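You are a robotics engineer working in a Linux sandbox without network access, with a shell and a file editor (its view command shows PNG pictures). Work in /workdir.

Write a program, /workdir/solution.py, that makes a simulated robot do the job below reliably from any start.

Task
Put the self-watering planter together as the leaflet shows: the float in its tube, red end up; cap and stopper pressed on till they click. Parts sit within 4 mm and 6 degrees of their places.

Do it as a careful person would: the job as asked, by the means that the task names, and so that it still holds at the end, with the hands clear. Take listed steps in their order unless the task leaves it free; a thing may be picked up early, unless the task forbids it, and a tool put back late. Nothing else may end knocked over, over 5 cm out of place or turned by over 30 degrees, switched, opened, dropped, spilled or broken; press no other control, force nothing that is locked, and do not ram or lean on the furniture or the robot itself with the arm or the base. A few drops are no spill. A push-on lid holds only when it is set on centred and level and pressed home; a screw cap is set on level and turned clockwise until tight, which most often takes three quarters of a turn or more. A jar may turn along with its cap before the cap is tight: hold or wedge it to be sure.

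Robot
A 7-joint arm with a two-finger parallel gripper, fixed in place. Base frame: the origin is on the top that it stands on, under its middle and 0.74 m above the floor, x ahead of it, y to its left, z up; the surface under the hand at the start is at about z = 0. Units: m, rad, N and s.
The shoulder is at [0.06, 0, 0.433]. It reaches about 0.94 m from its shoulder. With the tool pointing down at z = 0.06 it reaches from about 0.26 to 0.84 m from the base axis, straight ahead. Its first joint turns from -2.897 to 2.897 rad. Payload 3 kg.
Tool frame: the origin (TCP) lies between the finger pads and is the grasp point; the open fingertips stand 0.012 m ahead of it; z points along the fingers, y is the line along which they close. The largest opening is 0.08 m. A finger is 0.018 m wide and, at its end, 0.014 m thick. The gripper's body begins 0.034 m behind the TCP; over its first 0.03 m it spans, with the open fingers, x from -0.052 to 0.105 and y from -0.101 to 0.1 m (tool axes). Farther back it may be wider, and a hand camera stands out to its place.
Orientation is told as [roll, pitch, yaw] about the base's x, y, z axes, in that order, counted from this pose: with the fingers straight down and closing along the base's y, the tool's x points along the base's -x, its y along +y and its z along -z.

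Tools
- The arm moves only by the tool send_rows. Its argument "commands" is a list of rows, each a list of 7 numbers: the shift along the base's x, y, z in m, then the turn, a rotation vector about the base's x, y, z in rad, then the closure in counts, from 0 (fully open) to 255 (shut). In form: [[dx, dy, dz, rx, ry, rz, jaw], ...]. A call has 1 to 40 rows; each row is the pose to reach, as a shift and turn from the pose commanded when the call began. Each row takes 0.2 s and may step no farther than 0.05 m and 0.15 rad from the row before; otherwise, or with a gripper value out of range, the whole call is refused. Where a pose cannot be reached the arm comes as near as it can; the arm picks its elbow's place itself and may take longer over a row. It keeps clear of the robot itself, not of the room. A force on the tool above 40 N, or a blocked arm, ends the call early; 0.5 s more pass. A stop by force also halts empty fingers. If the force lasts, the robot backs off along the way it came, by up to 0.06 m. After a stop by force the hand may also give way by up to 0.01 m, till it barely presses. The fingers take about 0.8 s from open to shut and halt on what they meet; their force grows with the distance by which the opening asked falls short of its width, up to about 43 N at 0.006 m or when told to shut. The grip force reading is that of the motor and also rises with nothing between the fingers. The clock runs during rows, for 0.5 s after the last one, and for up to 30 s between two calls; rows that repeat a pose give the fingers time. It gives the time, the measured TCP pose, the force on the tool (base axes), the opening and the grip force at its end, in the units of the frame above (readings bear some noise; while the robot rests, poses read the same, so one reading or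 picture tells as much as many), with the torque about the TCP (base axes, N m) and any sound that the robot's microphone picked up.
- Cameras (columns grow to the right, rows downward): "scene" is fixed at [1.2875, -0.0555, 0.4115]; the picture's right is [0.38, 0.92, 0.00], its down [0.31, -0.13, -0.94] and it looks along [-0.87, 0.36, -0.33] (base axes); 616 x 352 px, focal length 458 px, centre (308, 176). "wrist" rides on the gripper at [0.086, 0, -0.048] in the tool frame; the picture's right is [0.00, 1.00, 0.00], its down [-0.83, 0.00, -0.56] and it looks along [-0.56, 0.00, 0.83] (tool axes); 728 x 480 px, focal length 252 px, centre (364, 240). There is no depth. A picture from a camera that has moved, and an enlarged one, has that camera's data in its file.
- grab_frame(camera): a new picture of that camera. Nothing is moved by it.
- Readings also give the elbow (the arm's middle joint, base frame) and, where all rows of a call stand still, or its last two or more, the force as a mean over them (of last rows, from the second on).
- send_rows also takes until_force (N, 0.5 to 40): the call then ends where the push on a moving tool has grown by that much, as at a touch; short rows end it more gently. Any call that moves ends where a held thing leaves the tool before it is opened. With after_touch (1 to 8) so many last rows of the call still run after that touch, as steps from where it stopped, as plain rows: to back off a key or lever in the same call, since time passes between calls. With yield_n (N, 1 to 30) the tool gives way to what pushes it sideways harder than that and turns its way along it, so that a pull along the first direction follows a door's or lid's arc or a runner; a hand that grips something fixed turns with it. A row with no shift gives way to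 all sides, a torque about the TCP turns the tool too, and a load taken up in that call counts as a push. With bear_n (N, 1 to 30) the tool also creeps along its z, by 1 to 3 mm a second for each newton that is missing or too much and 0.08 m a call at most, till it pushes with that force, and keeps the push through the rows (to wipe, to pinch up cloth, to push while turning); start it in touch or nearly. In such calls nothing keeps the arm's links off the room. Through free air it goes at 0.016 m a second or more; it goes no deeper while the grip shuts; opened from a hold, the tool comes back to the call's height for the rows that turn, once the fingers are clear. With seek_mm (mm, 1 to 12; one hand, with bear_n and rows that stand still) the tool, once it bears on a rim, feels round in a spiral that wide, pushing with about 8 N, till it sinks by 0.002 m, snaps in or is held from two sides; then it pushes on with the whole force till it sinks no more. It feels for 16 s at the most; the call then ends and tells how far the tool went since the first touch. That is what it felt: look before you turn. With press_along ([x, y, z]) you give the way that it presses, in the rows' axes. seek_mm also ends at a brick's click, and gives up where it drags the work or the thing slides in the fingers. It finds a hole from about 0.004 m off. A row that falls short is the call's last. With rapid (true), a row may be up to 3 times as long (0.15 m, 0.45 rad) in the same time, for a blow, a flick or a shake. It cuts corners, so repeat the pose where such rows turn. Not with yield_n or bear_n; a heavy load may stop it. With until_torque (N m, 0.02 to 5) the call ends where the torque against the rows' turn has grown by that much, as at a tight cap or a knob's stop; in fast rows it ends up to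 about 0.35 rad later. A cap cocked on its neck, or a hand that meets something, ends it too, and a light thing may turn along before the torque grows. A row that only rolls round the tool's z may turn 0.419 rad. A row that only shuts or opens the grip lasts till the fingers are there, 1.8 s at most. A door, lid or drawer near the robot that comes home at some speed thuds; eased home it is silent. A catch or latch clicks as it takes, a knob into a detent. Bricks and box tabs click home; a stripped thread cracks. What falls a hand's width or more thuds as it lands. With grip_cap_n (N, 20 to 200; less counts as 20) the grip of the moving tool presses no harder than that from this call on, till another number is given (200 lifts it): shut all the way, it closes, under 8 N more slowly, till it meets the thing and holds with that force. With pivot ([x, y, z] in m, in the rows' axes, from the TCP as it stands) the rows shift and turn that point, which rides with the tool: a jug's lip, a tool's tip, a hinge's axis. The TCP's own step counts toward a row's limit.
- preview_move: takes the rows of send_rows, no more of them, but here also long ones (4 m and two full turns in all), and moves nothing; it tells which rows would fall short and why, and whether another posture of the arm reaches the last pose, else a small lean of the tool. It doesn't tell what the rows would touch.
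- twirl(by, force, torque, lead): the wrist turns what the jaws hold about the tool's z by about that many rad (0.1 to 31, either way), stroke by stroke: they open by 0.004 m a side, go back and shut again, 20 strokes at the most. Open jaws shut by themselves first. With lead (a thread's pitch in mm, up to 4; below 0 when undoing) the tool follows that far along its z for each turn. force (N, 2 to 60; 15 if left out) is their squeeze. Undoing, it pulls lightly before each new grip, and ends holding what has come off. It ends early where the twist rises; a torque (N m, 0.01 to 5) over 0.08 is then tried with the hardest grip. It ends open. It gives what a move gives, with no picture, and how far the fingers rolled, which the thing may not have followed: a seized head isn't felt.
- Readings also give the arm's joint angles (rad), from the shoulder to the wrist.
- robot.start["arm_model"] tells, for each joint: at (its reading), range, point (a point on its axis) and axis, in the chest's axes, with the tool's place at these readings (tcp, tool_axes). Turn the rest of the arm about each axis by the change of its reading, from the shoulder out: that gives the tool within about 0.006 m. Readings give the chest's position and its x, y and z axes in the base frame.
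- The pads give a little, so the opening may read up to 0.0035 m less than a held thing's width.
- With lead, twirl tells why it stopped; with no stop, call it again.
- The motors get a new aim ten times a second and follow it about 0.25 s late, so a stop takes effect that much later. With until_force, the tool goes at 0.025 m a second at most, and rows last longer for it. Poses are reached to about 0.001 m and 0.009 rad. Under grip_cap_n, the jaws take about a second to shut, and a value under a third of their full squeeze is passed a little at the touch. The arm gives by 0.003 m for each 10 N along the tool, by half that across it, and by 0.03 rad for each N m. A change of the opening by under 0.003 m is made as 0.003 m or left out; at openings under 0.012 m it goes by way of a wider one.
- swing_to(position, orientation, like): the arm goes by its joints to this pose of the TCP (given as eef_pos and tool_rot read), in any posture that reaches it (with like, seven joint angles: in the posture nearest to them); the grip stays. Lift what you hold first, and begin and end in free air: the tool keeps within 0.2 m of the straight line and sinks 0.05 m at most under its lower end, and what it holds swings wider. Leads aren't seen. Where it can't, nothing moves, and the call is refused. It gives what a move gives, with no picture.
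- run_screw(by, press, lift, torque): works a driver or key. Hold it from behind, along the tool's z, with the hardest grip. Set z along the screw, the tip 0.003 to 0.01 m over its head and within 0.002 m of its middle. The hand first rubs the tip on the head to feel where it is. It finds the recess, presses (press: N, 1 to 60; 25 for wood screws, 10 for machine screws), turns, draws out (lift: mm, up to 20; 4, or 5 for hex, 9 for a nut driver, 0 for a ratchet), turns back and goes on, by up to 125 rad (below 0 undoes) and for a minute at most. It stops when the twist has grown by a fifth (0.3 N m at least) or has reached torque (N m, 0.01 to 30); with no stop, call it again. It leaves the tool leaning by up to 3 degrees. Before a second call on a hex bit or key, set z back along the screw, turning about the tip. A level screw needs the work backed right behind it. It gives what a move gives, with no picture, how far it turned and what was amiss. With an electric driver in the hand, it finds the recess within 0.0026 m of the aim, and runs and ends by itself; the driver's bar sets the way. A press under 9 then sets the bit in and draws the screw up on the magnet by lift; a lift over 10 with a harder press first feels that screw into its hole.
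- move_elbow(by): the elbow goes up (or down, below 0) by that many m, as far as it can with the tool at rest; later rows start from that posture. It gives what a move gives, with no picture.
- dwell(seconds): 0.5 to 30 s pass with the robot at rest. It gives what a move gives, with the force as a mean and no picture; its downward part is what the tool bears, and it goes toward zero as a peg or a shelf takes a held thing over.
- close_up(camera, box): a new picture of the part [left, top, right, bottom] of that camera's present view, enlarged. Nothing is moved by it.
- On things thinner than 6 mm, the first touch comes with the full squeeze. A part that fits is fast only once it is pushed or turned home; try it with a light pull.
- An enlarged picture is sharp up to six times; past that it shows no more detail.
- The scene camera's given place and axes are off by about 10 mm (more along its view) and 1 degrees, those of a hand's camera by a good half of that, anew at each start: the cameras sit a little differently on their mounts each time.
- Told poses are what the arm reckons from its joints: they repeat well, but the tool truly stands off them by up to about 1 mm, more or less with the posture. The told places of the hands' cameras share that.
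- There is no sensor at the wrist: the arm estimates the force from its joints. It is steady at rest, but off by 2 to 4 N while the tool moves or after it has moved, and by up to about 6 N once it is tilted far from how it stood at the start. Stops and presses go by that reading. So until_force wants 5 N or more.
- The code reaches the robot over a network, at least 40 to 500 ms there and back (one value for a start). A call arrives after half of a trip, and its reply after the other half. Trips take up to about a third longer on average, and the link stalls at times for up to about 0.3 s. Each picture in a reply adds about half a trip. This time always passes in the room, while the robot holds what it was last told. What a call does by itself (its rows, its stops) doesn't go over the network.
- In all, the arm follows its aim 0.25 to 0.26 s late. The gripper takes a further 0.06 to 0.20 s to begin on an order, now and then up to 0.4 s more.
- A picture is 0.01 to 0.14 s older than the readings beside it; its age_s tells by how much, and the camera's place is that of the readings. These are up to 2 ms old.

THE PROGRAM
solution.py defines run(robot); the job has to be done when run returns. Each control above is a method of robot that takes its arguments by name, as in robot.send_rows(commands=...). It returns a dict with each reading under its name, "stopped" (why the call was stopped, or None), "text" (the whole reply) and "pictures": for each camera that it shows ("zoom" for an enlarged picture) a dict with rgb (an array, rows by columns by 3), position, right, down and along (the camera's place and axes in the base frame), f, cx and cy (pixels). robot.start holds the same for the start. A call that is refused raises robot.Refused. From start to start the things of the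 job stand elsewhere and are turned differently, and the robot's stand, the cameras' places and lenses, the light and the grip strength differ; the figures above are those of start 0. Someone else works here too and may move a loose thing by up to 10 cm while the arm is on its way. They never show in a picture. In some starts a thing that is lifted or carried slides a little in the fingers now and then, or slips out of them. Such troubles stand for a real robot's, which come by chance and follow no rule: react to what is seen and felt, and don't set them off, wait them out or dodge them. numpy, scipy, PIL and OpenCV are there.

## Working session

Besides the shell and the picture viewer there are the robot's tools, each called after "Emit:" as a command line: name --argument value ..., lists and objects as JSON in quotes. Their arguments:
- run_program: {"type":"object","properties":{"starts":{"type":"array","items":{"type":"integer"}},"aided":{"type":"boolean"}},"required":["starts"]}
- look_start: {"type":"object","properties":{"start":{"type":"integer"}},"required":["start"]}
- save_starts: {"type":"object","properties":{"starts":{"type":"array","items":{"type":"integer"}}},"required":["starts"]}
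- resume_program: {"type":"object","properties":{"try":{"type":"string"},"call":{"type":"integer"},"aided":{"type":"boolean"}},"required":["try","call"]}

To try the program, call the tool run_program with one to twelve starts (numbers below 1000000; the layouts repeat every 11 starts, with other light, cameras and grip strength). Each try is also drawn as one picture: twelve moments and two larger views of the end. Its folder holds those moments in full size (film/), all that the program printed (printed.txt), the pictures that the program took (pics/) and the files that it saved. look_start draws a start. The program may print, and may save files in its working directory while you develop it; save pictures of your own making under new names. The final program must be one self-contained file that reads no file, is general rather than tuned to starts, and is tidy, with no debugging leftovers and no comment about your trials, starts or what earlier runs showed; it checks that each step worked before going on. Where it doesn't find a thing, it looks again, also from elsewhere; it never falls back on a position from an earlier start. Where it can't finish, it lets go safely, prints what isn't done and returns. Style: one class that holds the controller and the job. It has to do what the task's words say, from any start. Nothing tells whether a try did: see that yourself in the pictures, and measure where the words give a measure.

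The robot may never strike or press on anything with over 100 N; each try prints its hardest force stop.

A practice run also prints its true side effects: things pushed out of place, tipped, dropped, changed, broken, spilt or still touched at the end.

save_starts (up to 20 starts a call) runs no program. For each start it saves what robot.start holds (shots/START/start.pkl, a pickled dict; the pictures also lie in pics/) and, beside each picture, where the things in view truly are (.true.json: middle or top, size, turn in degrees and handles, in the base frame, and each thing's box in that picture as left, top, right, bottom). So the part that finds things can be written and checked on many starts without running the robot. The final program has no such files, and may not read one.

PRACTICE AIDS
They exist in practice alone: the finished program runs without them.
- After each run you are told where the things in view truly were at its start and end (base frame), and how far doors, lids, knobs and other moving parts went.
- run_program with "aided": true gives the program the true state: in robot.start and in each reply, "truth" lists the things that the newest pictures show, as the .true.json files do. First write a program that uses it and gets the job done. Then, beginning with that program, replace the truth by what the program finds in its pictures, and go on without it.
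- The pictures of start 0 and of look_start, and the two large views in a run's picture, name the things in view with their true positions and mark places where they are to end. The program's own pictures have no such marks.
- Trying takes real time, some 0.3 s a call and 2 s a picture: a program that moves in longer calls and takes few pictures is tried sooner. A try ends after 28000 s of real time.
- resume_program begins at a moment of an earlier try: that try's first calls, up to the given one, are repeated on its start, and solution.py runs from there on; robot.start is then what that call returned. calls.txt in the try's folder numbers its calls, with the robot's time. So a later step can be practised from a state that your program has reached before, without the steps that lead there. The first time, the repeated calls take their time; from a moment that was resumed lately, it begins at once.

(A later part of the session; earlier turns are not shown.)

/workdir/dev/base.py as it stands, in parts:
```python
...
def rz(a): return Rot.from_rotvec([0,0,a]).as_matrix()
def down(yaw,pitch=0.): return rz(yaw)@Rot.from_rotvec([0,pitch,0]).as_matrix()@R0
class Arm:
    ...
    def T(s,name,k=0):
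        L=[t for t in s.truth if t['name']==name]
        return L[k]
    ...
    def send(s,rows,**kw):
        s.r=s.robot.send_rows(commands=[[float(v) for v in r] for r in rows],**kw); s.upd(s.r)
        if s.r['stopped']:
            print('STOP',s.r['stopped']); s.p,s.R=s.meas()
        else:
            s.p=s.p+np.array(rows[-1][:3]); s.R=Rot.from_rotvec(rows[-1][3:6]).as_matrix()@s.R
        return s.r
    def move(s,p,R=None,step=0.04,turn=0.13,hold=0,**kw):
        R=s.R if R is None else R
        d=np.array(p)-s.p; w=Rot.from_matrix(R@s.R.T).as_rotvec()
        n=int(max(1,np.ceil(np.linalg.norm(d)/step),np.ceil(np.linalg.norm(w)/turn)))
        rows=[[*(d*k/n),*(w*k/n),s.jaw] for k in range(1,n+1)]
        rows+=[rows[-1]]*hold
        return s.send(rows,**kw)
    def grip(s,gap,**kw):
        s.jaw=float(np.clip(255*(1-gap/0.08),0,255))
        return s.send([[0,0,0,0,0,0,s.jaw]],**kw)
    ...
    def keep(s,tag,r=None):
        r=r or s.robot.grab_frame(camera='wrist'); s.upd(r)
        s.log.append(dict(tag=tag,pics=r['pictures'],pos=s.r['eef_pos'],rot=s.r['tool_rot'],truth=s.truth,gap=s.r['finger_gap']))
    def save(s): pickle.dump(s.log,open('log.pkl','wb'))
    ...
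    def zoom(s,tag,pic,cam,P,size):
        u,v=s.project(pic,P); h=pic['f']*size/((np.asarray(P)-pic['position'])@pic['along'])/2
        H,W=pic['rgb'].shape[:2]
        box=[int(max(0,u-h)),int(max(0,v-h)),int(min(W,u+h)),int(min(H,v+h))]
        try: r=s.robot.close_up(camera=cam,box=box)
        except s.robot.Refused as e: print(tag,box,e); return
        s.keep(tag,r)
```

View /workdir/v/a.png

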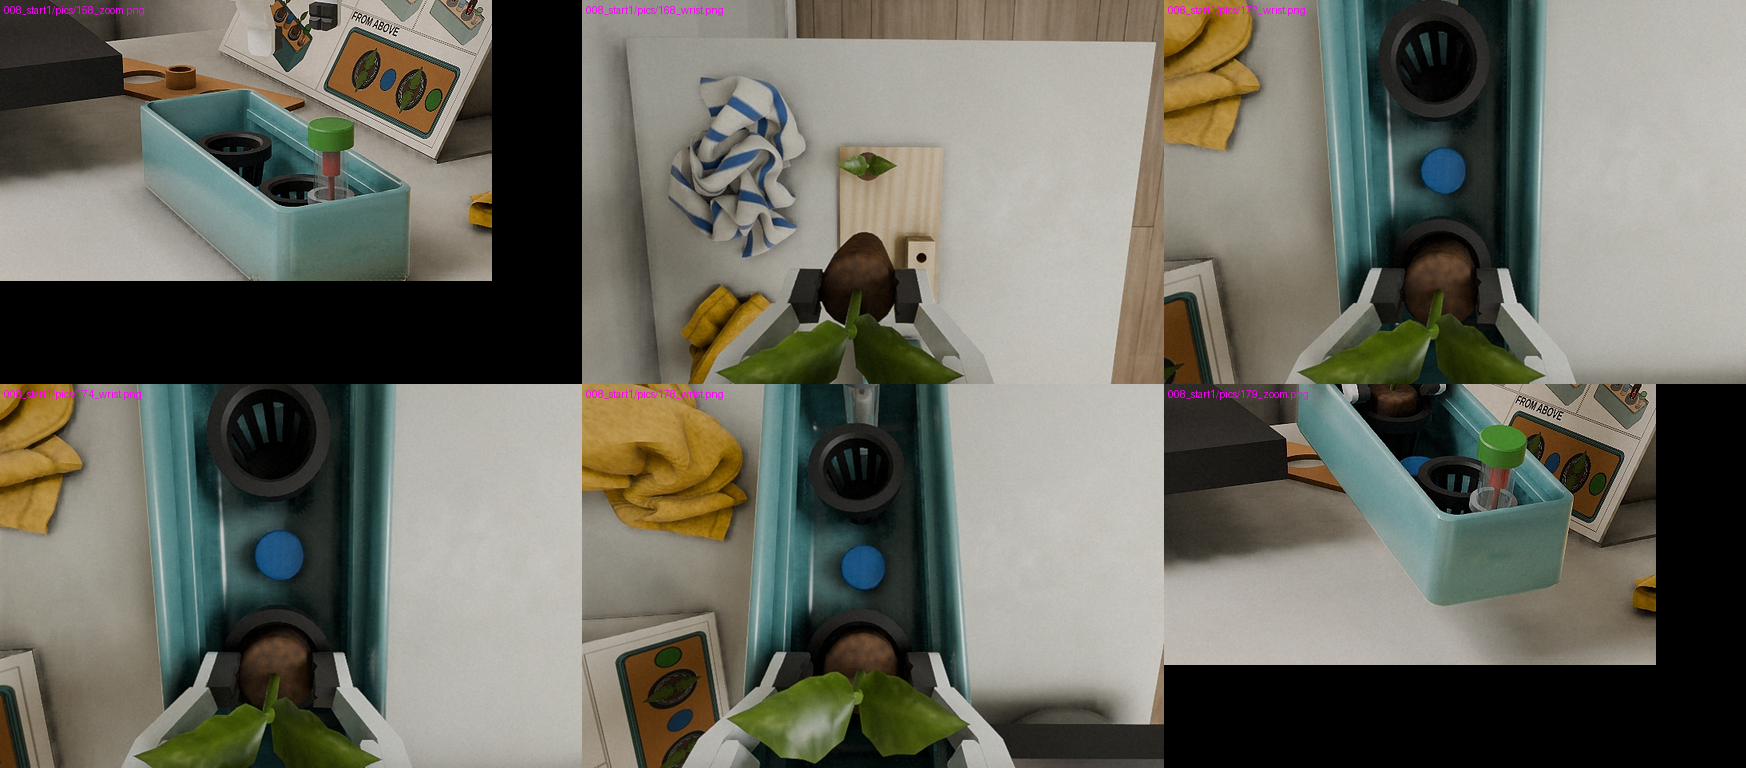

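```bash
cd /workdir; cat > dev/e6.py <<'E'
def run(robot):
    a=Arm(robot)
    def tr(*names,tag='x'):
        r=robot.grab_frame(camera='wrist'); a.keep(tag,r)
        print('      ',tag,[(t['name'][-6:],t['centre'],t['yaw'],t['tilt']) for t in r['truth'] if t['name'] in names])
        return r['pictures']['wrist']
    def say(tag):
        r=a.r; print(tag,r['time'],r['eef_pos'],'F',r['wrist_force'],'gap',r['finger_gap'],r.get('heard'),(r['stopped'] or '')[:16])
    T0={}
    for t in a.truth: T0.setdefault(t['name'],[]).append(t)
    C=lambda n,k=0: np.array(T0[n][k]['centre'])*[1,1,0]
    Z=np.array([0,0,1.]); H=np.pi/2
    sc=robot.start['pictures']['scene']
    deck=C('planter deck')
    for i,(off,z,yaw,pt) in enumerate([([.1,.08,0],.25,1.2,0),([0,.1,0],.2,2.2,0),([0,.04,0],.2,3.4,0),([0,.02,0],.16,4.6,0)]):
        a.move(deck+off+z*Z,down(yaw,pt),hold=2); p=tr('planter deck',tag='cal%d'%i); deck=np.array(a.T('planter deck')['centre'])*[1,1,0]; a.zoom('calz%d'%i,p,'wrist',deck,.18)
    dy=np.radians(a.T('planter deck')['yaw']); t=C('planter trough'); ty=np.radians(T0['planter trough'][0]['yaw']); ex=rz(ty)[:,0]
    a.move(deck+[0,0.0,0.13],down(3*H,-.15)); a.grip(0.05); tr('planter deck')
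    a.move(deck+0.05*Z); a.move(deck+0.0195*Z,step=.01,hold=1); a.grip(0); say('grip'); tr('planter deck')
    a.move(a.p+[0,0.0,0.01],step=.005); a.move(a.p+[0,0.02,0.0],step=.01); a.move(a.p+0.1*Z,step=.02,hold=2); say('lift'); tr('planter deck')
    a.move(t+0.105*Z,down(3*H+ty-dy,-.15),step=.02,hold=2); say('over'); tr('planter deck',tag='deck_hover')
    a.move(t+0.06*Z,step=.004,until_force=6); say('in'); tr('planter deck','planter trough')
    a.grip(0.05); a.move(a.p+0.12*Z); tr('planter deck','planter trough',tag='deck_done')
    seat=a.T('planter deck')['foot_top_z']; print(seat); t=np.array(a.T('planter deck')['centre'])*[1,1,0]
    def do(name,k,zg,yaw,op,tgt,zhover,zend,yaw2=None,pitch=0,f=6,back=0,below=0.02,size=.08):
        c=C(name,k); R=down(yaw,pitch); b=-back*rz(yaw+np.pi)[:,0]*-1
        pre=c+zg*Z+[-back,0,0]
        ap=-R[:,2] if abs(pitch)>.4 else Z
        a.move(np.r_[a.p[:2],0.22]); a.move(np.r_[(pre+ap*.08)[:2],0.22],R); a.grip(op); a.move(pre+ap*.08,hold=2); p=tr(name,tag=name+'_pre'); a.zoom(name+'_prez',p,'wrist',c+(zg-below)*Z,size)
        a.move(pre,step=.005,until_force=8); say(name+' pre'); a.grip(0); say('grip')
        a.move(np.r_[pre[:2],0.24],step=.02,hold=1)
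        tgt=tgt+[-back,0,0]
        a.move(tgt+0.24*Z,down(yaw if yaw2 is None else yaw2,pitch),step=.03); a.move(tgt+zhover*Z,step=.02,hold=2); say('hover'); p=tr(name,tag=name+'_hover'); a.zoom(name+'_hoverz',p,'wrist',a.p-below*Z,size)
        a.move(tgt+zend*Z,step=.003,until_force=f); say('in'); tr(name)
    def rel(name,op,ap=Z):
        a.grip(op); say('open'); a.move(a.p+0.07*ap,step=.02,hold=2); p=tr(name,tag=name+'_done'); a.zoom(name+'_donez',p,'wrist',a.p-.07*ap-0.015*Z,.1)
    do('filler stopper',0,0.029,H,0.045,t,seat[1]+0.03,seat[1]+0.0,pitch=-.2,below=.015,size=.06)
    for f in(8,12,16):
        a.move(a.p-0.012*Z,step=.001,until_force=f); say('press'); tr('filler stopper')
    rel('filler stopper',0.045)
    do('gauge tube',0,0.100,H,0.04,t+0.108*ex,seat[0]+0.105,seat[0]+0.03,below=.04,size=.12); rel('gauge tube',0.04)
    top=a.T('gauge tube')['foot_top_z'][1]; g=np.array(a.T('gauge tube')['centre'])*[1,1,0]
    do('gauge float',0,0.091,H,0.03,g,top+0.09,top+0.014,below=.04,size=.12); rel('gauge float',0.03)
    do('gauge cap',0,0.0235,H,0.038,g,top+0.025,top-0.005,pitch=-.2,size=.06)
    a.move(a.p-0.006*Z,step=.001,until_force=12); say('press'); tr('gauge cap','gauge tube')
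    rel('gauge cap',0.045)
    do('net basket',0,0.058,0,0.07,t-0.056*ex,seat[0]+0.06,seat[0]+0.01,yaw2=0.7,size=.11); rel('net basket',0.064)
    do('net basket',1,0.058,0,0.07,t+0.056*ex,seat[0]+0.06,seat[0]+0.01,yaw2=0.9,size=.11); rel('net basket',0.064)
    a.move([0.5,0.25,0.25],down(1.6))
    do('seedling plug',0,0.057,np.pi,0.075,t-0.056*ex,seat[0]+0.075,seat[0]+0.02,pitch=.75,back=.003,size=.11); rel('seedling plug',0.075,-a.R[:,2])
    do('seedling plug',1,0.057,np.pi,0.075,t+0.056*ex,seat[0]+0.075,seat[0]+0.02,pitch=.75,back=.003,size=.11); rel('seedling plug',0.075,-a.R[:,2])
    a.move(t+[0,0.05,0.22],down(H),hold=2); tr('seedling plug','net basket','gauge float',tag='end'); a.zoom('z',sc,'scene',t+0.08*Z,.2)
    a.save()
E
sed -i "s/print('STOP',s.r\['stopped'\]); //" dev/base.py; cat dev/base.py dev/e6.py > solution.py
```

```text
(no output)
```

Emit:
run_program --starts '[1]' --aided true

```text
start 1: the program ran to its end; ended at 294 s after 194 calls; force stops 0; side effects: none; picture: runs/009_start1/film.png
truly, at the start (base frame, m): planter trough middle [0.312, 0.268, 0.035], turned 1.0 degrees; planter deck middle [0.007, 0.296, 0.012], turned 24.0 degrees; gauge tube middle [0.545, 0.235, 0.061], turned 0.0 degrees; gauge float middle [0.605, 0.235, 0.053], turned 0.0 degrees; net basket middle [0.535, 0.315, 0.032], turned 0.0 degrees; seedling plug middle [0.675, 0.315, 0.056], turned 0.0 degrees; net basket middle [0.607, 0.315, 0.032], turned 0.0 degrees; seedling plug middle [0.738, 0.315, 0.056], turned 0.0 degrees; filler stopper middle [0.735, 0.235, 0.021], turned 0.0 degrees; gauge cap middle [0.67, 0.235, 0.016], turned 0.0 degrees; seedling board middle [0.635, 0.28, 0.018], turned 0.0 degrees
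truly, at the end (base frame, m): planter trough middle [0.312, 0.268, 0.035], turned 1.0 degrees; planter deck middle [0.312, 0.269, 0.07], turned 1.0 degrees; gauge tube middle [0.421, 0.271, 0.062], turned 0.0 degrees; gauge float middle [0.42, 0.271, 0.058], turned 0.0 degrees; net basket middle [0.256, 0.266, 0.051], turned 40.0 degrees; seedling plug middle [0.256, 0.268, 0.079], turned 7.0 degrees; net basket middle [0.367, 0.271, 0.051], turned 51.0 degrees; seedling plug middle [0.368, 0.27, 0.079], turned 0.0 degrees; filler stopper middle [0.719, 0.27, 0.021], turned 0.0 degrees; gauge cap middle [0.421, 0.271, 0.111], turned 0.0 degrees; yellow t-shirt middle [0.426, 0.508, 0.032], its own corners (two of the hem, then the upper outer ends) [[0.431, 0.429, 0.001], [0.422, 0.501, 0.001], [0.524, 0.557, 0.001], [0.349, 0.453, 0.001]], the middle of its top edge [0.448, 0.592, 0.005], 20% lying open; seedling board middle [0.635, 0.28, 0.018], turned 0.0 degrees; planter leaflet middle [0.023, 0.537, 0.133], turned 4.0 degrees
, 0.4] gap 0.07 None 
grip 208.0 [0.6071, 0.3146, 0.0581] F [0.2, 2.5, 0.5] gap 0.057 None 
hover 216.2 [0.3679, 0.2697, 0.1179] F [0.3, 0.6, -1.1] gap 0.057 None 
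       net basket_hover [('basket', [0.256, 0.269, 0.051], 40.0, 0), ('basket', [0.368, 0.27, 0.092], 52.0, 0)]
in 220.8 [0.3679, 0.2702, 0.077] F [0.2, 0.2, 2.1] gap 0.057 None stopped in row 1
       x [('basket', [0.256, 0.269, 0.051], 40.0, 0), ('basket', [0.368, 0.27, 0.051], 52.0, 0)]
open 222.7 [0.3679, 0.2702, 0.077] F [0.3, 0.1, 1.2] gap 0.064 None 
       net basket_done [('basket', [0.256, 0.269, 0.051], 40.0, 0), ('basket', [0.368, 0.27, 0.051], 52.0, 0)]
       seedling plug_pre [('g plug', [0.675, 0.315, 0.056], 0.0, 0), ('g plug', [0.738, 0.315, 0.056], 0.0, 0)]
seedling plug pre 239.0 [0.6716, 0.3146, 0.0569] F [0.8, 2.0, -0.1] gap 0.075 None 
grip 240.3 [0.6716, 0.3147, 0.0572] F [0.5, 1.9, 0.0] gap 0.0351 None 
hover 249.3 [0.2533, 0.2678, 0.1326] F [0.4, 1.2, -0.4] gap 0.0351 None 
       seedling plug_hover [('g plug', [0.256, 0.268, 0.132], 0.0, 0), ('g plug', [0.738, 0.315, 0.056], 0.0, 0)]
in 254.1 [0.2533, 0.2677, 0.0892] F [0.3, 1.3, 1.2] gap 0.0351 None stopped in row 1
       x [('g plug', [0.257, 0.268, 0.089], 0.0, 0), ('g plug', [0.738, 0.315, 0.056], 0.0, 0)]
open 255.8 [0.2533, 0.2677, 0.0891] F [0.5, 0.6, 0.3] gap 0.0752 None 
       seedling plug_done [('g plug', [0.256, 0.267, 0.079], 0.0, 0), ('g plug', [0.738, 0.315, 0.056], 0.0, 0)]
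       seedling plug_pre [('g plug', [0.256, 0.267, 0.079], 0.0, 0), ('g plug', [0.738, 0.315, 0.056], 0.0, 0)]
seedling plug pre 270.0 [0.7339, 0.3152, 0.0567] F [0.0, 1.3, -0.5] gap 0.0752 None 
grip 271.8 [0.7347, 0.3155, 0.0568] F [0.0, 0.9, -0.2] gap 0.0351 None 
hover 280.4 [0.3644, 0.2698, 0.1325] F [2.1, 0.8, 0.2] gap 0.0351 None 
       seedling plug_hover [('g plug', [0.256, 0.267, 0.079], 0.0, 0), ('g plug', [0.368, 0.27, 0.133], 0.0, 1)]
in 285.2 [0.3647, 0.2703, 0.0892] F [1.4, 0.9, 0.9] gap 0.0351 None stopped in row 1
       x [('g plug', [0.256, 0.267, 0.079], 0.0, 0), ('g plug', [0.368, 0.271, 0.089], 0.0, 1)]
open 286.9 [0.3647, 0.2703, 0.0892] F [1.4, 1.0, 0.4] gap 0.0752 None 
       seedling plug_done [('g plug', [0.256, 0.268, 0.079], 7.0, 0), ('g plug', [0.368, 0.27, 0.079], 0.0, 0)]
       end [(' float', [0.42, 0.271, 0.058], 0.0, 0), ('basket', [0.256, 0.266, 0.051], 40.0, 0), ('g plug', [0.256, 0.268, 0.079], 7.0, 0), ('basket', [0.367, 0.271, 0.051], 51.0, 0), ('g plug', [0.368, 0.27, 0.079], 0.0, 0)]
```

```bash
cd /workdir; cat runs/009*/printed.txt | head -90| cut -c1-200
```

```text
       cal0 [('r deck', [0.007, 0.296, 0.012], 24.0, 0)]
       cal1 [('r deck', [0.007, 0.296, 0.012], 24.0, 0)]
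       cal2 [('r deck', [0.007, 0.296, 0.012], 24.0, 0)]
       cal3 [('r deck', [0.007, 0.296, 0.012], 24.0, 0)]
       x [('r deck', [0.007, 0.296, 0.012], 24.0, 0)]
grip 22.3 [0.0069, 0.2962, 0.02] F [-0.2, 0.8, -1.3] gap 0.0294 None 
       x [('r deck', [0.007, 0.296, 0.012], 24.0, 0)]
lift 27.2 [0.0069, 0.3163, 0.1295] F [0.2, 1.6, -2.9] gap 0.0294 None 
       x [('r deck', [0.006, 0.317, 0.122], 24.0, 0)]
over 31.9 [0.3121, 0.2678, 0.1054] F [1.3, 1.1, -2.5] gap 0.0294 None 
       deck_hover [('r deck', [0.312, 0.268, 0.097], 1.0, 0)]
in 34.8 [0.3122, 0.2685, 0.0779] F [0.4, 0.5, -1.9] gap 0.0294 None stopped in row 9
       x [('trough', [0.312, 0.268, 0.035], 1.0, 0), ('r deck', [0.312, 0.269, 0.07], 1.0, 0)]
       deck_done [('trough', [0.312, 0.268, 0.035], 1.0, 0), ('r deck', [0.312, 0.269, 0.07], 1.0, 0)]
[0.058, 0.082]
       filler stopper_pre [('topper', [0.735, 0.235, 0.021], 0.0, 0)]
filler stopper pre 51.5 [0.7349, 0.2344, 0.0293] F [0.5, 0.9, -1.5] gap 0.0454 None 
grip 52.9 [0.7347, 0.2346, 0.0292] F [0.6, 1.1, -1.7] gap 0.0 None 
hover 62.3 [0.3117, 0.2689, 0.1119] F [1.3, 1.8, -0.6] gap 0.0 None 
       filler stopper_hover [('topper', [0.719, 0.27, 0.021], 0.0, 0)]
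in 65.1 [0.3117, 0.2687, 0.0959] F [0.2, 2.0, 1.0] gap 0.0 None stopped in row 7
       x [('topper', [0.719, 0.27, 0.021], 0.0, 0)]
press 67.0 [0.3117, 0.2688, 0.0958] F [1.3, 2.0, 0.2] gap 0.0 None stopped in row 4
       x [('topper', [0.719, 0.27, 0.021], 0.0, 0)]
press 69.2 [0.3115, 0.2685, 0.0958] F [1.3, 1.2, 0.7] gap 0.0 None stopped in row 5
       x [('topper', [0.719, 0.27, 0.021], 0.0, 0)]
press 71.7 [0.3111, 0.268, 0.0957] F [0.5, 0.6, 3.0] gap 0.0 None stopped in row 8
       x [('topper', [0.719, 0.27, 0.021], 0.0, 0)]
open 73.9 [0.3109, 0.268, 0.0958] F [1.5, 0.6, -1.0] gap 0.0452 None 
       filler stopper_done [('topper', [0.719, 0.27, 0.021], 0.0, 0)]
       gauge tube_pre [('e tube', [0.545, 0.235, 0.061], 0.0, 0)]
gauge tube pre 87.1 [0.5456, 0.2357, 0.0995] F [0.6, 0.4, 0.0] gap 0.0402 None 
grip 88.4 [0.5457, 0.2356, 0.0995] F [0.7, 0.3, 0.0] gap 0.0225 None 
hover 94.4 [0.4209, 0.2714, 0.1623] F [1.4, 1.7, -1.8] gap 0.0225 None 
       gauge tube_hover [('e tube', [0.421, 0.27, 0.124], 0.0, 0)]
in 100.5 [0.4214, 0.2719, 0.1004] F [0.5, 2.7, -0.4] gap 0.0225 None stopped in row 2
       x [('e tube', [0.421, 0.271, 0.062], 0.0, 0)]
open 102.0 [0.4214, 0.2718, 0.1003] F [0.5, 2.7, -0.6] gap 0.0405 None 
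       gauge tube_done [('e tube', [0.421, 0.271, 0.062], 0.0, 0)]
       gauge float_pre [(' float', [0.605, 0.235, 0.053], 0.0, 0)]
gauge float pre 116.3 [0.6038, 0.235, 0.0911] F [2.0, 0.9, -0.2] gap 0.0305 None 
grip 117.4 [0.6038, 0.235, 0.0911] F [2.1, 0.8, -0.2] gap 0.0109 None 
hover 123.6 [0.42, 0.2704, 0.2037] F [1.7, 0.9, -0.2] gap 0.0108 None 
       gauge float_hover [(' float', [0.42, 0.27, 0.166], 0.0, 0)]
in 130.2 [0.4203, 0.2707, 0.1276] F [1.6, 1.7, -1.2] gap 0.0108 None 
       x [(' float', [0.42, 0.27, 0.09], 0.0, 0)]
open 131.9 [0.4203, 0.2706, 0.1276] F [1.4, 1.5, -1.2] gap 0.0298 None 
       gauge float_done [(' float', [0.42, 0.27, 0.058], 0.0, 0)]
       gauge cap_pre [('ge cap', [0.67, 0.235, 0.016], 0.0, 0)]
gauge cap pre 145.2 [0.6695, 0.2348, 0.0233] F [1.1, 2.2, 0.5] gap 0.0378 None 
grip 146.3 [0.6694, 0.2348, 0.0231] F [0.7, 2.1, 0.2] gap 0.0295 None 
hover 154.3 [0.42, 0.2708, 0.1386] F [0.7, 1.7, 0.4] gap 0.0295 None 
       gauge cap_hover [('ge cap', [0.42, 0.271, 0.132], 0.0, 0)]
in 157.7 [0.421, 0.2711, 0.1194] F [1.6, 2.5, -0.8] gap 0.0295 None stopped in row 9
       x [('ge cap', [0.421, 0.271, 0.112], 0.0, 0)]
press 160.1 [0.4207, 0.2705, 0.1181] F [0.6, 0.2, 0.3] gap 0.0295 snap stopped in row 7
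       x [('e tube', [0.421, 0.27, 0.062], 0.0, 0), ('ge cap', [0.421, 0.27, 0.111], 0.0, 0)]
open 161.6 [0.4198, 0.2711, 0.1181] F [1.2, 0.6, -0.7] gap 0.0445 None 
       gauge cap_done [('ge cap', [0.42, 0.271, 0.111], 0.0, 0)]
       net basket_pre [('basket', [0.535, 0.315, 0.032], 0.0, 0), ('basket', [0.607, 0.315, 0.032], 0.0, 0)]
net basket pre 176.1 [0.5343, 0.3155, 0.0574] F [2.5, 1.0, 0.4] gap 0.0694 None 
grip 177.9 [0.5344, 0.3156, 0.0576] F [2.8, 1.2, 0.8] gap 0.057 None 
hover 186.1 [0.2557, 0.268, 0.1182] F [1.1, 0.7, -0.8] gap 0.057 None 
       net basket_hover [('basket', [0.256, 0.268, 0.093], 40.0, 0), ('basket', [0.607, 0.315, 0.032], 0.0, 0)]
in 190.6 [0.2556, 0.2681, 0.0767] F [2.6, -1.1, 0.6] gap 0.057 None stopped in row 1
       x [('basket', [0.256, 0.269, 0.051], 40.0, 0), ('basket', [0.607, 0.315, 0.032], 0.0, 0)]
open 192.3 [0.2555, 0.2681, 0.0767] F [2.4, -1.3, 0.2] gap 0.064 None 
       net basket_done [('basket', [0.256, 0.269, 0.051], 40.0, 0), ('basket', [0.607, 0.315, 0.032], 0.0, 0)]
       net basket_pre [('basket', [0.256, 0.269, 0.051], 40.0, 0), ('basket', [0.607, 0.315, 0.032], 0.0, 0)]
net basket pre 206.4 [0.6071, 0.3146, 0.0581] F [0.0, 2.6, 0.4] gap 0.07 None 
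grip 208.0 [0.6071, 0.3146, 0.0581] F [0.2, 2.5, 0.5] gap 0.057 None 
hover 216.2 [0.3679, 0.2697, 0.1179] F [0.3, 0.6, -1.1] gap 0.057 None 
       net basket_hover [('basket', [0.256, 0.269, 0.051], 40.0, 0), ('basket', [0.368, 0.27, 0.092], 52.0, 0)]
in 220.8 [0.3679, 0.2702, 0.077] F [0.2, 0.2, 2.1] gap 0.057 None stopped in row 1
       x [('basket', [0.256, 0.269, 0.051], 40.0, 0), ('basket', [0.368, 0.27, 0.051], 52.0, 0)]
open 222.7 [0.3679, 0.2702, 0.077] F [0.3, 0.1, 1.2] gap 0.064 None 
       net basket_done [('basket', [0.256, 0.269, 0.051], 40.0, 0), ('basket', [0.368, 0.27, 0.051], 52.0, 0)]
       seedling plug_pre [('g plug', [0.675, 0.315, 0.056], 0.0, 0), ('g plug', [0.738, 0.315, 0.056], 0.0, 0)]
seedling plug pre 239.0 [0.6716, 0.3146, 0.0569] F [0.8, 2.0, -0.1] gap 0.075 None 
grip 240.3 [0.6716, 0.3147, 0.0572] F [0.5, 1.9, 0.0] gap 0.0351 None 
hover 249.3 [0.2533, 0.2678, 0.1326] F [0.4, 1.2, -0.4] gap 0.0351 None 
       seedling plug_hover [('g plug', [0.256, 0.268, 0.132], 0.0, 0), ('g plug', [0.738, 0.315, 0.056], 0.0, 0)]
in 254.1 [0.2533, 0.2677, 0.0892] F [0.3, 1.3, 1.2] gap 0.0351 None stopped in row 1
       x [('g plug', [0.257, 0.268, 0.089], 0.0, 0), ('g plug', [0.738, 0.315, 0.056], 0.0, 0)]
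open 255.8 [0.2533, 0.2677, 0.0891] F [0.5, 0.6, 0.3] gap 0.0752 None 
       seedling plug_done [('g plug', [0.256, 0.267, 0.079], 0.0, 0), ('g plug', [0.738, 0.315, 0.056], 0.0, 0)]
       seedling plug_pre [('g plug', [0.256, 0.267, 0.079], 0.0, 0), ('g plug', [0.738, 0.315, 0.056], 0.0, 0)]
seedling plug pre 270.0 [0.7339, 0.3152, 0.0567] F [0.0, 1.3, -0.5] gap 0.0752 None 
grip 271.8 [0.7347, 0.3155, 0.0568] F [0.0, 0.9, -0.2] gap 0.0351 None 
hover 280.4 [0.3644, 0.2698, 0.1325] F [2.1, 0.8, 0.2] gap 0.0351 None 
```

```bash
cd /workdir && ls && ls runs dev v | head -80 && cat dev/base.py && cat dev/mv.py
```

```text
dev
mont.py
pics
runs
shots
solution.py
start0
v
dev:
base.py
e1.py
e2.py
e3.py
e4.py
e5.py
e6.py
m1.py
m2.py
m3.py
m4.py
mv.py

runs:
002_start0
003_start0
004_start0
005_start10
006_start10
007_start8
008_start1
009_start1

v:
a.png
all_scene.png
all_wrist.png
b.png
par.pkl
par2.pkl
import numpy as np, cv2, pickle, json
from scipy.spatial.transform import Rotation as Rot
R0=np.diag([-1.,1.,-1.])
def rz(a): return Rot.from_rotvec([0,0,a]).as_matrix()
def down(yaw,pitch=0.): return rz(yaw)@Rot.from_rotvec([0,pitch,0]).as_matrix()@R0
class Arm:
    def __init__(s,robot):
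        s.robot=robot; s.r=robot.start; s.jaw=0
        s.p,s.R=s.meas(); s.log=[]
        s.truth={}
        s.upd(s.r)
    def upd(s,r):
        if r.get('truth'): s.truth=r['truth']
    def T(s,name,k=0):
        L=[t for t in s.truth if t['name']==name]
        return L[k]
    def meas(s):
        return np.array(s.r['eef_pos']),Rot.from_euler('xyz',s.r['tool_rot']).as_matrix()@R0
    def send(s,rows,**kw):
        s.r=s.robot.send_rows(commands=[[float(v) for v in r] for r in rows],**kw); s.upd(s.r)
        if s.r['stopped']:
            s.p,s.R=s.meas()
        else:
            s.p=s.p+np.array(rows[-1][:3]); s.R=Rot.from_rotvec(rows[-1][3:6]).as_matrix()@s.R
        return s.r
    def move(s,p,R=None,step=0.04,turn=0.13,hold=0,**kw):
        R=s.R if R is None else R
        d=np.array(p)-s.p; w=Rot.from_matrix(R@s.R.T).as_rotvec()
        n=int(max(1,np.ceil(np.linalg.norm(d)/step),np.ceil(np.linalg.norm(w)/turn)))
        rows=[[*(d*k/n),*(w*k/n),s.jaw] for k in range(1,n+1)]
        rows+=[rows[-1]]*hold
        return s.send(rows,**kw)
    def grip(s,gap,**kw):
        s.jaw=float(np.clip(255*(1-gap/0.08),0,255))
        return s.send([[0,0,0,0,0,0,s.jaw]],**kw)
    def say(s,tag=''):
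        p,R=s.meas(); r=s.r
        print(tag,'t',r['time'],'p',p,'err',np.round((p-s.p)*1e3,1),'rot',r['tool_rot'],'F',r['wrist_force'],'T',r['torque'],'gap',r['finger_gap'],r['grip_force'],'q',r['joint angles'])
    def keep(s,tag,r=None):
        r=r or s.robot.grab_frame(camera='wrist'); s.upd(r)
        s.log.append(dict(tag=tag,pics=r['pictures'],pos=s.r['eef_pos'],rot=s.r['tool_rot'],truth=s.truth,gap=s.r['finger_gap']))
    def save(s): pickle.dump(s.log,open('log.pkl','wb'))
    def project(s,pic,P):
        d=np.asarray(P,float)-pic['position']
        z=d@pic['along']
        return np.stack([pic['cx']+pic['f']*(d@pic['right'])/z,pic['cy']+pic['f']*(d@pic['down'])/z],-1)
    def zoom(s,tag,pic,cam,P,size):
        u,v=s.project(pic,P); h=pic['f']*size/((np.asarray(P)-pic['position'])@pic['along'])/2
        H,W=pic['rgb'].shape[:2]
        box=[int(max(0,u-h)),int(max(0,v-h)),int(min(W,u+h)),int(min(H,v+h))]
        try: r=s.robot.close_up(camera=cam,box=box)
        except s.robot.Refused as e: print(tag,box,e); return
        s.keep(tag,r)
# measuring tool (development only)
import pickle,numpy as np,cv2
from scipy.spatial.transform import Rotation as Rot
from scipy.optimize import least_squares
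def ring(r,z,c=(0,0),n=48):
    a=np.arange(n)*2*np.pi/n
    return np.stack([c[0]+r*np.cos(a),c[1]+r*np.sin(a),np.full(n,z)],1)
def rrect(l,w,r,z,n=7):
    out=[]
    for k,(sx,sy) in enumerate([(1,1),(-1,1),(-1,-1),(1,-1)]):
        a=k*np.pi/2+np.linspace(0,np.pi/2,n)
        out.append(np.stack([sx*(l/2-r)+r*np.cos(a),sy*(w/2-r)+r*np.sin(a),np.full(n,z)],1))
    return np.vstack(out)
class V:
    def __init__(s,p):
        s.rgb=p['rgb'].astype('f4'); s.pos=np.array(p['position']); s.A=Rot.from_matrix(np.stack([p['right'],p['down'],p['along']],1)).as_matrix()
        s.f=p['f']; s.c=np.array([p['cx'],p['cy']])-.5
    def cam(s,m):
        return s.pos+s.A@m[:3], s.A@Rot.from_rotvec(m[3:6]).as_matrix()
    def proj(s,P,m):
        o,A=s.cam(m); q=(P-o)@A; x=q[:,:2]/q[:,2:]
        if len(m)>6: x=x*(1+m[6]+m[7]*(x**2).sum(1,keepdims=True))
        return s.c+s.f*x
def outline(v,m,verts,solids,holes,step=6):
    uv=v.proj(verts,m); H,W=v.rgb.shape[:2]
    mask=np.zeros((H,W),'u1'); loops=[]
    for k,idx in enumerate(solids):
        h=idx[cv2.convexHull(uv[idx].astype('f4'),returnPoints=False)[:,0]]
        t=np.zeros_like(mask); cv2.fillConvexPoly(t,np.round(uv[h]*16).astype('i4'),1,shift=4); loops.append((h,1,k))
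        for (owner,a,b) in holes:
            if owner!=k: continue
            ma=np.zeros_like(mask);mb=ma.copy()
            cv2.fillPoly(ma,[np.round(uv[a]*16).astype('i4')],1,shift=4);cv2.fillPoly(mb,[np.round(uv[b]*16).astype('i4')],1,shift=4)
            t[(ma&mb)>0]=0; loops+= [(a,-1,k),(b,-1,k)]
        mask|=t
    I,J,T,N,K=[],[],[],[],[]
    for h,sg,k in loops:
        p=uv[h]; q=np.roll(p,-1,0); d=q-p; ln=np.linalg.norm(d,axis=1)+1e-9
        area=(p[:,0]*q[:,1]-p[:,1]*q[:,0]).sum()
        cum=np.r_[0,np.cumsum(ln)]; s=np.arange(step/2,min(cum[-1],20000),step); e=np.searchsorted(cum,s)-1
        I.append(h[e]);J.append(np.roll(h,-1)[e]);T.append((s-cum[e])/ln[e]);N.append(sg*np.sign(area)*np.stack([d[e,1],-d[e,0]],1)/ln[e,None]);K.append(np.full(len(e),k))
    I,J,T,N,K=[np.concatenate(x) for x in (I,J,T,N,K)]
    p=v.proj(verts[I]*(1-T[:,None])+verts[J]*T[:,None],m)
    ok=(p[:,0]>8)&(p[:,0]<W-8)&(p[:,1]>8)&(p[:,1]<H-8)
    I,J,T,N,K,p=[x[ok] for x in (I,J,T,N,K,p)]
    o=np.round(p+1.7*N).astype(int); i=np.round(p-1.7*N).astype(int)
    ok=(mask[o[:,1],o[:,0]]==0)&(mask[i[:,1],i[:,0]]==1)
    return [x[ok] for x in (I,J,T,N,K,p)]
def search(v,p,N,reach,like):
    s=np.arange(-reach-4,reach+4.01,0.5)
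    xy=(p[:,None]+s[None,:,None]*N[:,None]).astype('f4')
    prof=0
    for t in (-1.5,0,1.5):
        o=(t*np.stack([-N[:,1],N[:,0]],1))[:,None].astype('f4')
        prof=prof+cv2.remap(v.rgb,xy+o,None,cv2.INTER_LINEAR,borderMode=cv2.BORDER_REPLICATE)/3
    lk=like(prof)
    step=(lk[:,:-16]+lk[:,3:-13])/2-(lk[:,16:]+lk[:,13:-3])/2
    g=np.linalg.norm(prof[:,10:-6]-prof[:,6:-10],axis=2)
    sc=np.clip(step,0,1)*g
    b=np.clip(sc.argmax(1),1,sc.shape[1]-2); r=np.arange(len(b))
    y0,y1,y2=g[r,b-1],g[r,b],g[r,b+1]
    off=s[8:-8][b]+0.5*np.clip(0.5*(y0-y2)/np.minimum(y0-2*y1+y2,-1e-6),-1,1)
    return off,(step[r,b]>0.4)&(g[r,b]>6)
def ramp(x,a,b): return np.clip((x-a)/(b-a),0,1)
def lg(c): return np.log(c+6)
LIKE=dict(
 deck=lambda c: ramp(lg(c)[...,0]-lg(c)[...,2],.25,.45),
 trough=lambda c: ramp(lg(c)[...,1]-lg(c)[...,0],.02,.18),
 blue=lambda c: ramp(lg(c)[...,2]-lg(c)[...,0],.2,.6),
 green=lambda c: ramp(lg(c)[...,1]-lg(c)[...,0],.1,.4),
 red=lambda c: ramp(lg(c)[...,0]-lg(c)[...,1],.5,.9),
 black=lambda c: ramp(c.max(-1),90,60),
 soil=lambda c: ramp(c.mean(-1),110,80)*ramp(lg(c)[...,0]-lg(c)[...,1],.1,.3),
 any=lambda c: np.linspace(30,0,c.shape[1])[None]*np.ones(c.shape[:2]),
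)
def build(solids,holes=()):
    verts=[];n=0;S=[];Hs=[]
    for s in solids: verts.append(s);S.append(np.arange(n,n+len(s)));n+=len(s)
    for k,a,b in holes:
        verts+=[a,b];Hs.append((k,np.arange(n,n+len(a)),np.arange(n+len(a),n+len(a)+len(b))));n+=len(a)+len(b)
    return np.vstack(verts),S,Hs
def place(P,x,y,z,yaw): return P@Rot.from_rotvec([0,0,yaw]).as_matrix().T+[x,y,z]
def fit(par,free,items,reaches=(12,6,3,2,2),out=None):
    # items: (view, model(par)->(verts,solids,holes), like names)
    par=dict(par)
    M=lambda p:np.array([p[k] for k in('mx','my','mz','rx','ry','rz','df','k1')])
    for reach in reaches:
        obs=[]
        for v,model,like in items:
            verts,S,Hs=model(par); I,J,T,N,K,p=outline(v,M(par),verts,S,Hs)
            z=max(1,v.f/252)
            off=np.zeros(len(p));ok=np.zeros(len(p),bool)
            for k in set(K):
                nm=like if isinstance(like,str) else like[k]
                if nm is None: continue
                off[K==k],ok[K==k]=search(v,p[K==k],N[K==k],reach*z,LIKE[nm])
            obs.append((I[ok],J[ok],T[ok,None],N[ok],(p+off[:,None]*N)[ok],z))
        def res(x):
            q=dict(par); q.update(zip(free,x)); r=[]; cache={}
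            for (v,model,_),(I,J,T,N,t,z) in zip(items,obs):
                if model not in cache: cache[model]=model(q)[0]
                verts=cache[model]
                r.append(((v.proj(verts[I]*(1-T)+verts[J]*T,M(q))-t)*N).sum(1)/z**.5)
            return np.concatenate(r)
        sol=least_squares(res,[par[k] for k in free],loss='cauchy',f_scale=max(.4,reach/6),x_scale=1e-3)
        par.update(zip(free,sol.x))
    r=res(sol.x); sd=np.sqrt(np.diag(np.linalg.pinv(sol.jac.T@sol.jac)))*np.median(abs(r))*1.5
    print('n',len(r),'med',np.median(abs(r)).round(3),' '.join('%s=%.2f(%.2f)'%(k,par[k]*1e3,s*1e3) for k,s in zip(free,sd)))
    if out:
        ims=[]
        for (v,model,_),o in zip(items,obs):
            im=v.rgb.astype('u1').copy(); p=outline(v,M(par),*model(par),step=4)[-1]
            for u in p: cv2.circle(im,tuple(np.round(u*16).astype(int).tolist()),8,(255,0,255),-1,cv2.LINE_AA,4)
            ims.append(im)
        while len(ims)%3 and len(ims)>3: ims.append(ims[0]*0)
        cv2.imwrite(out,np.vstack([np.hstack(ims[i:i+3]) for i in range(0,len(ims),3)])[:,:,::-1])
    return par
```

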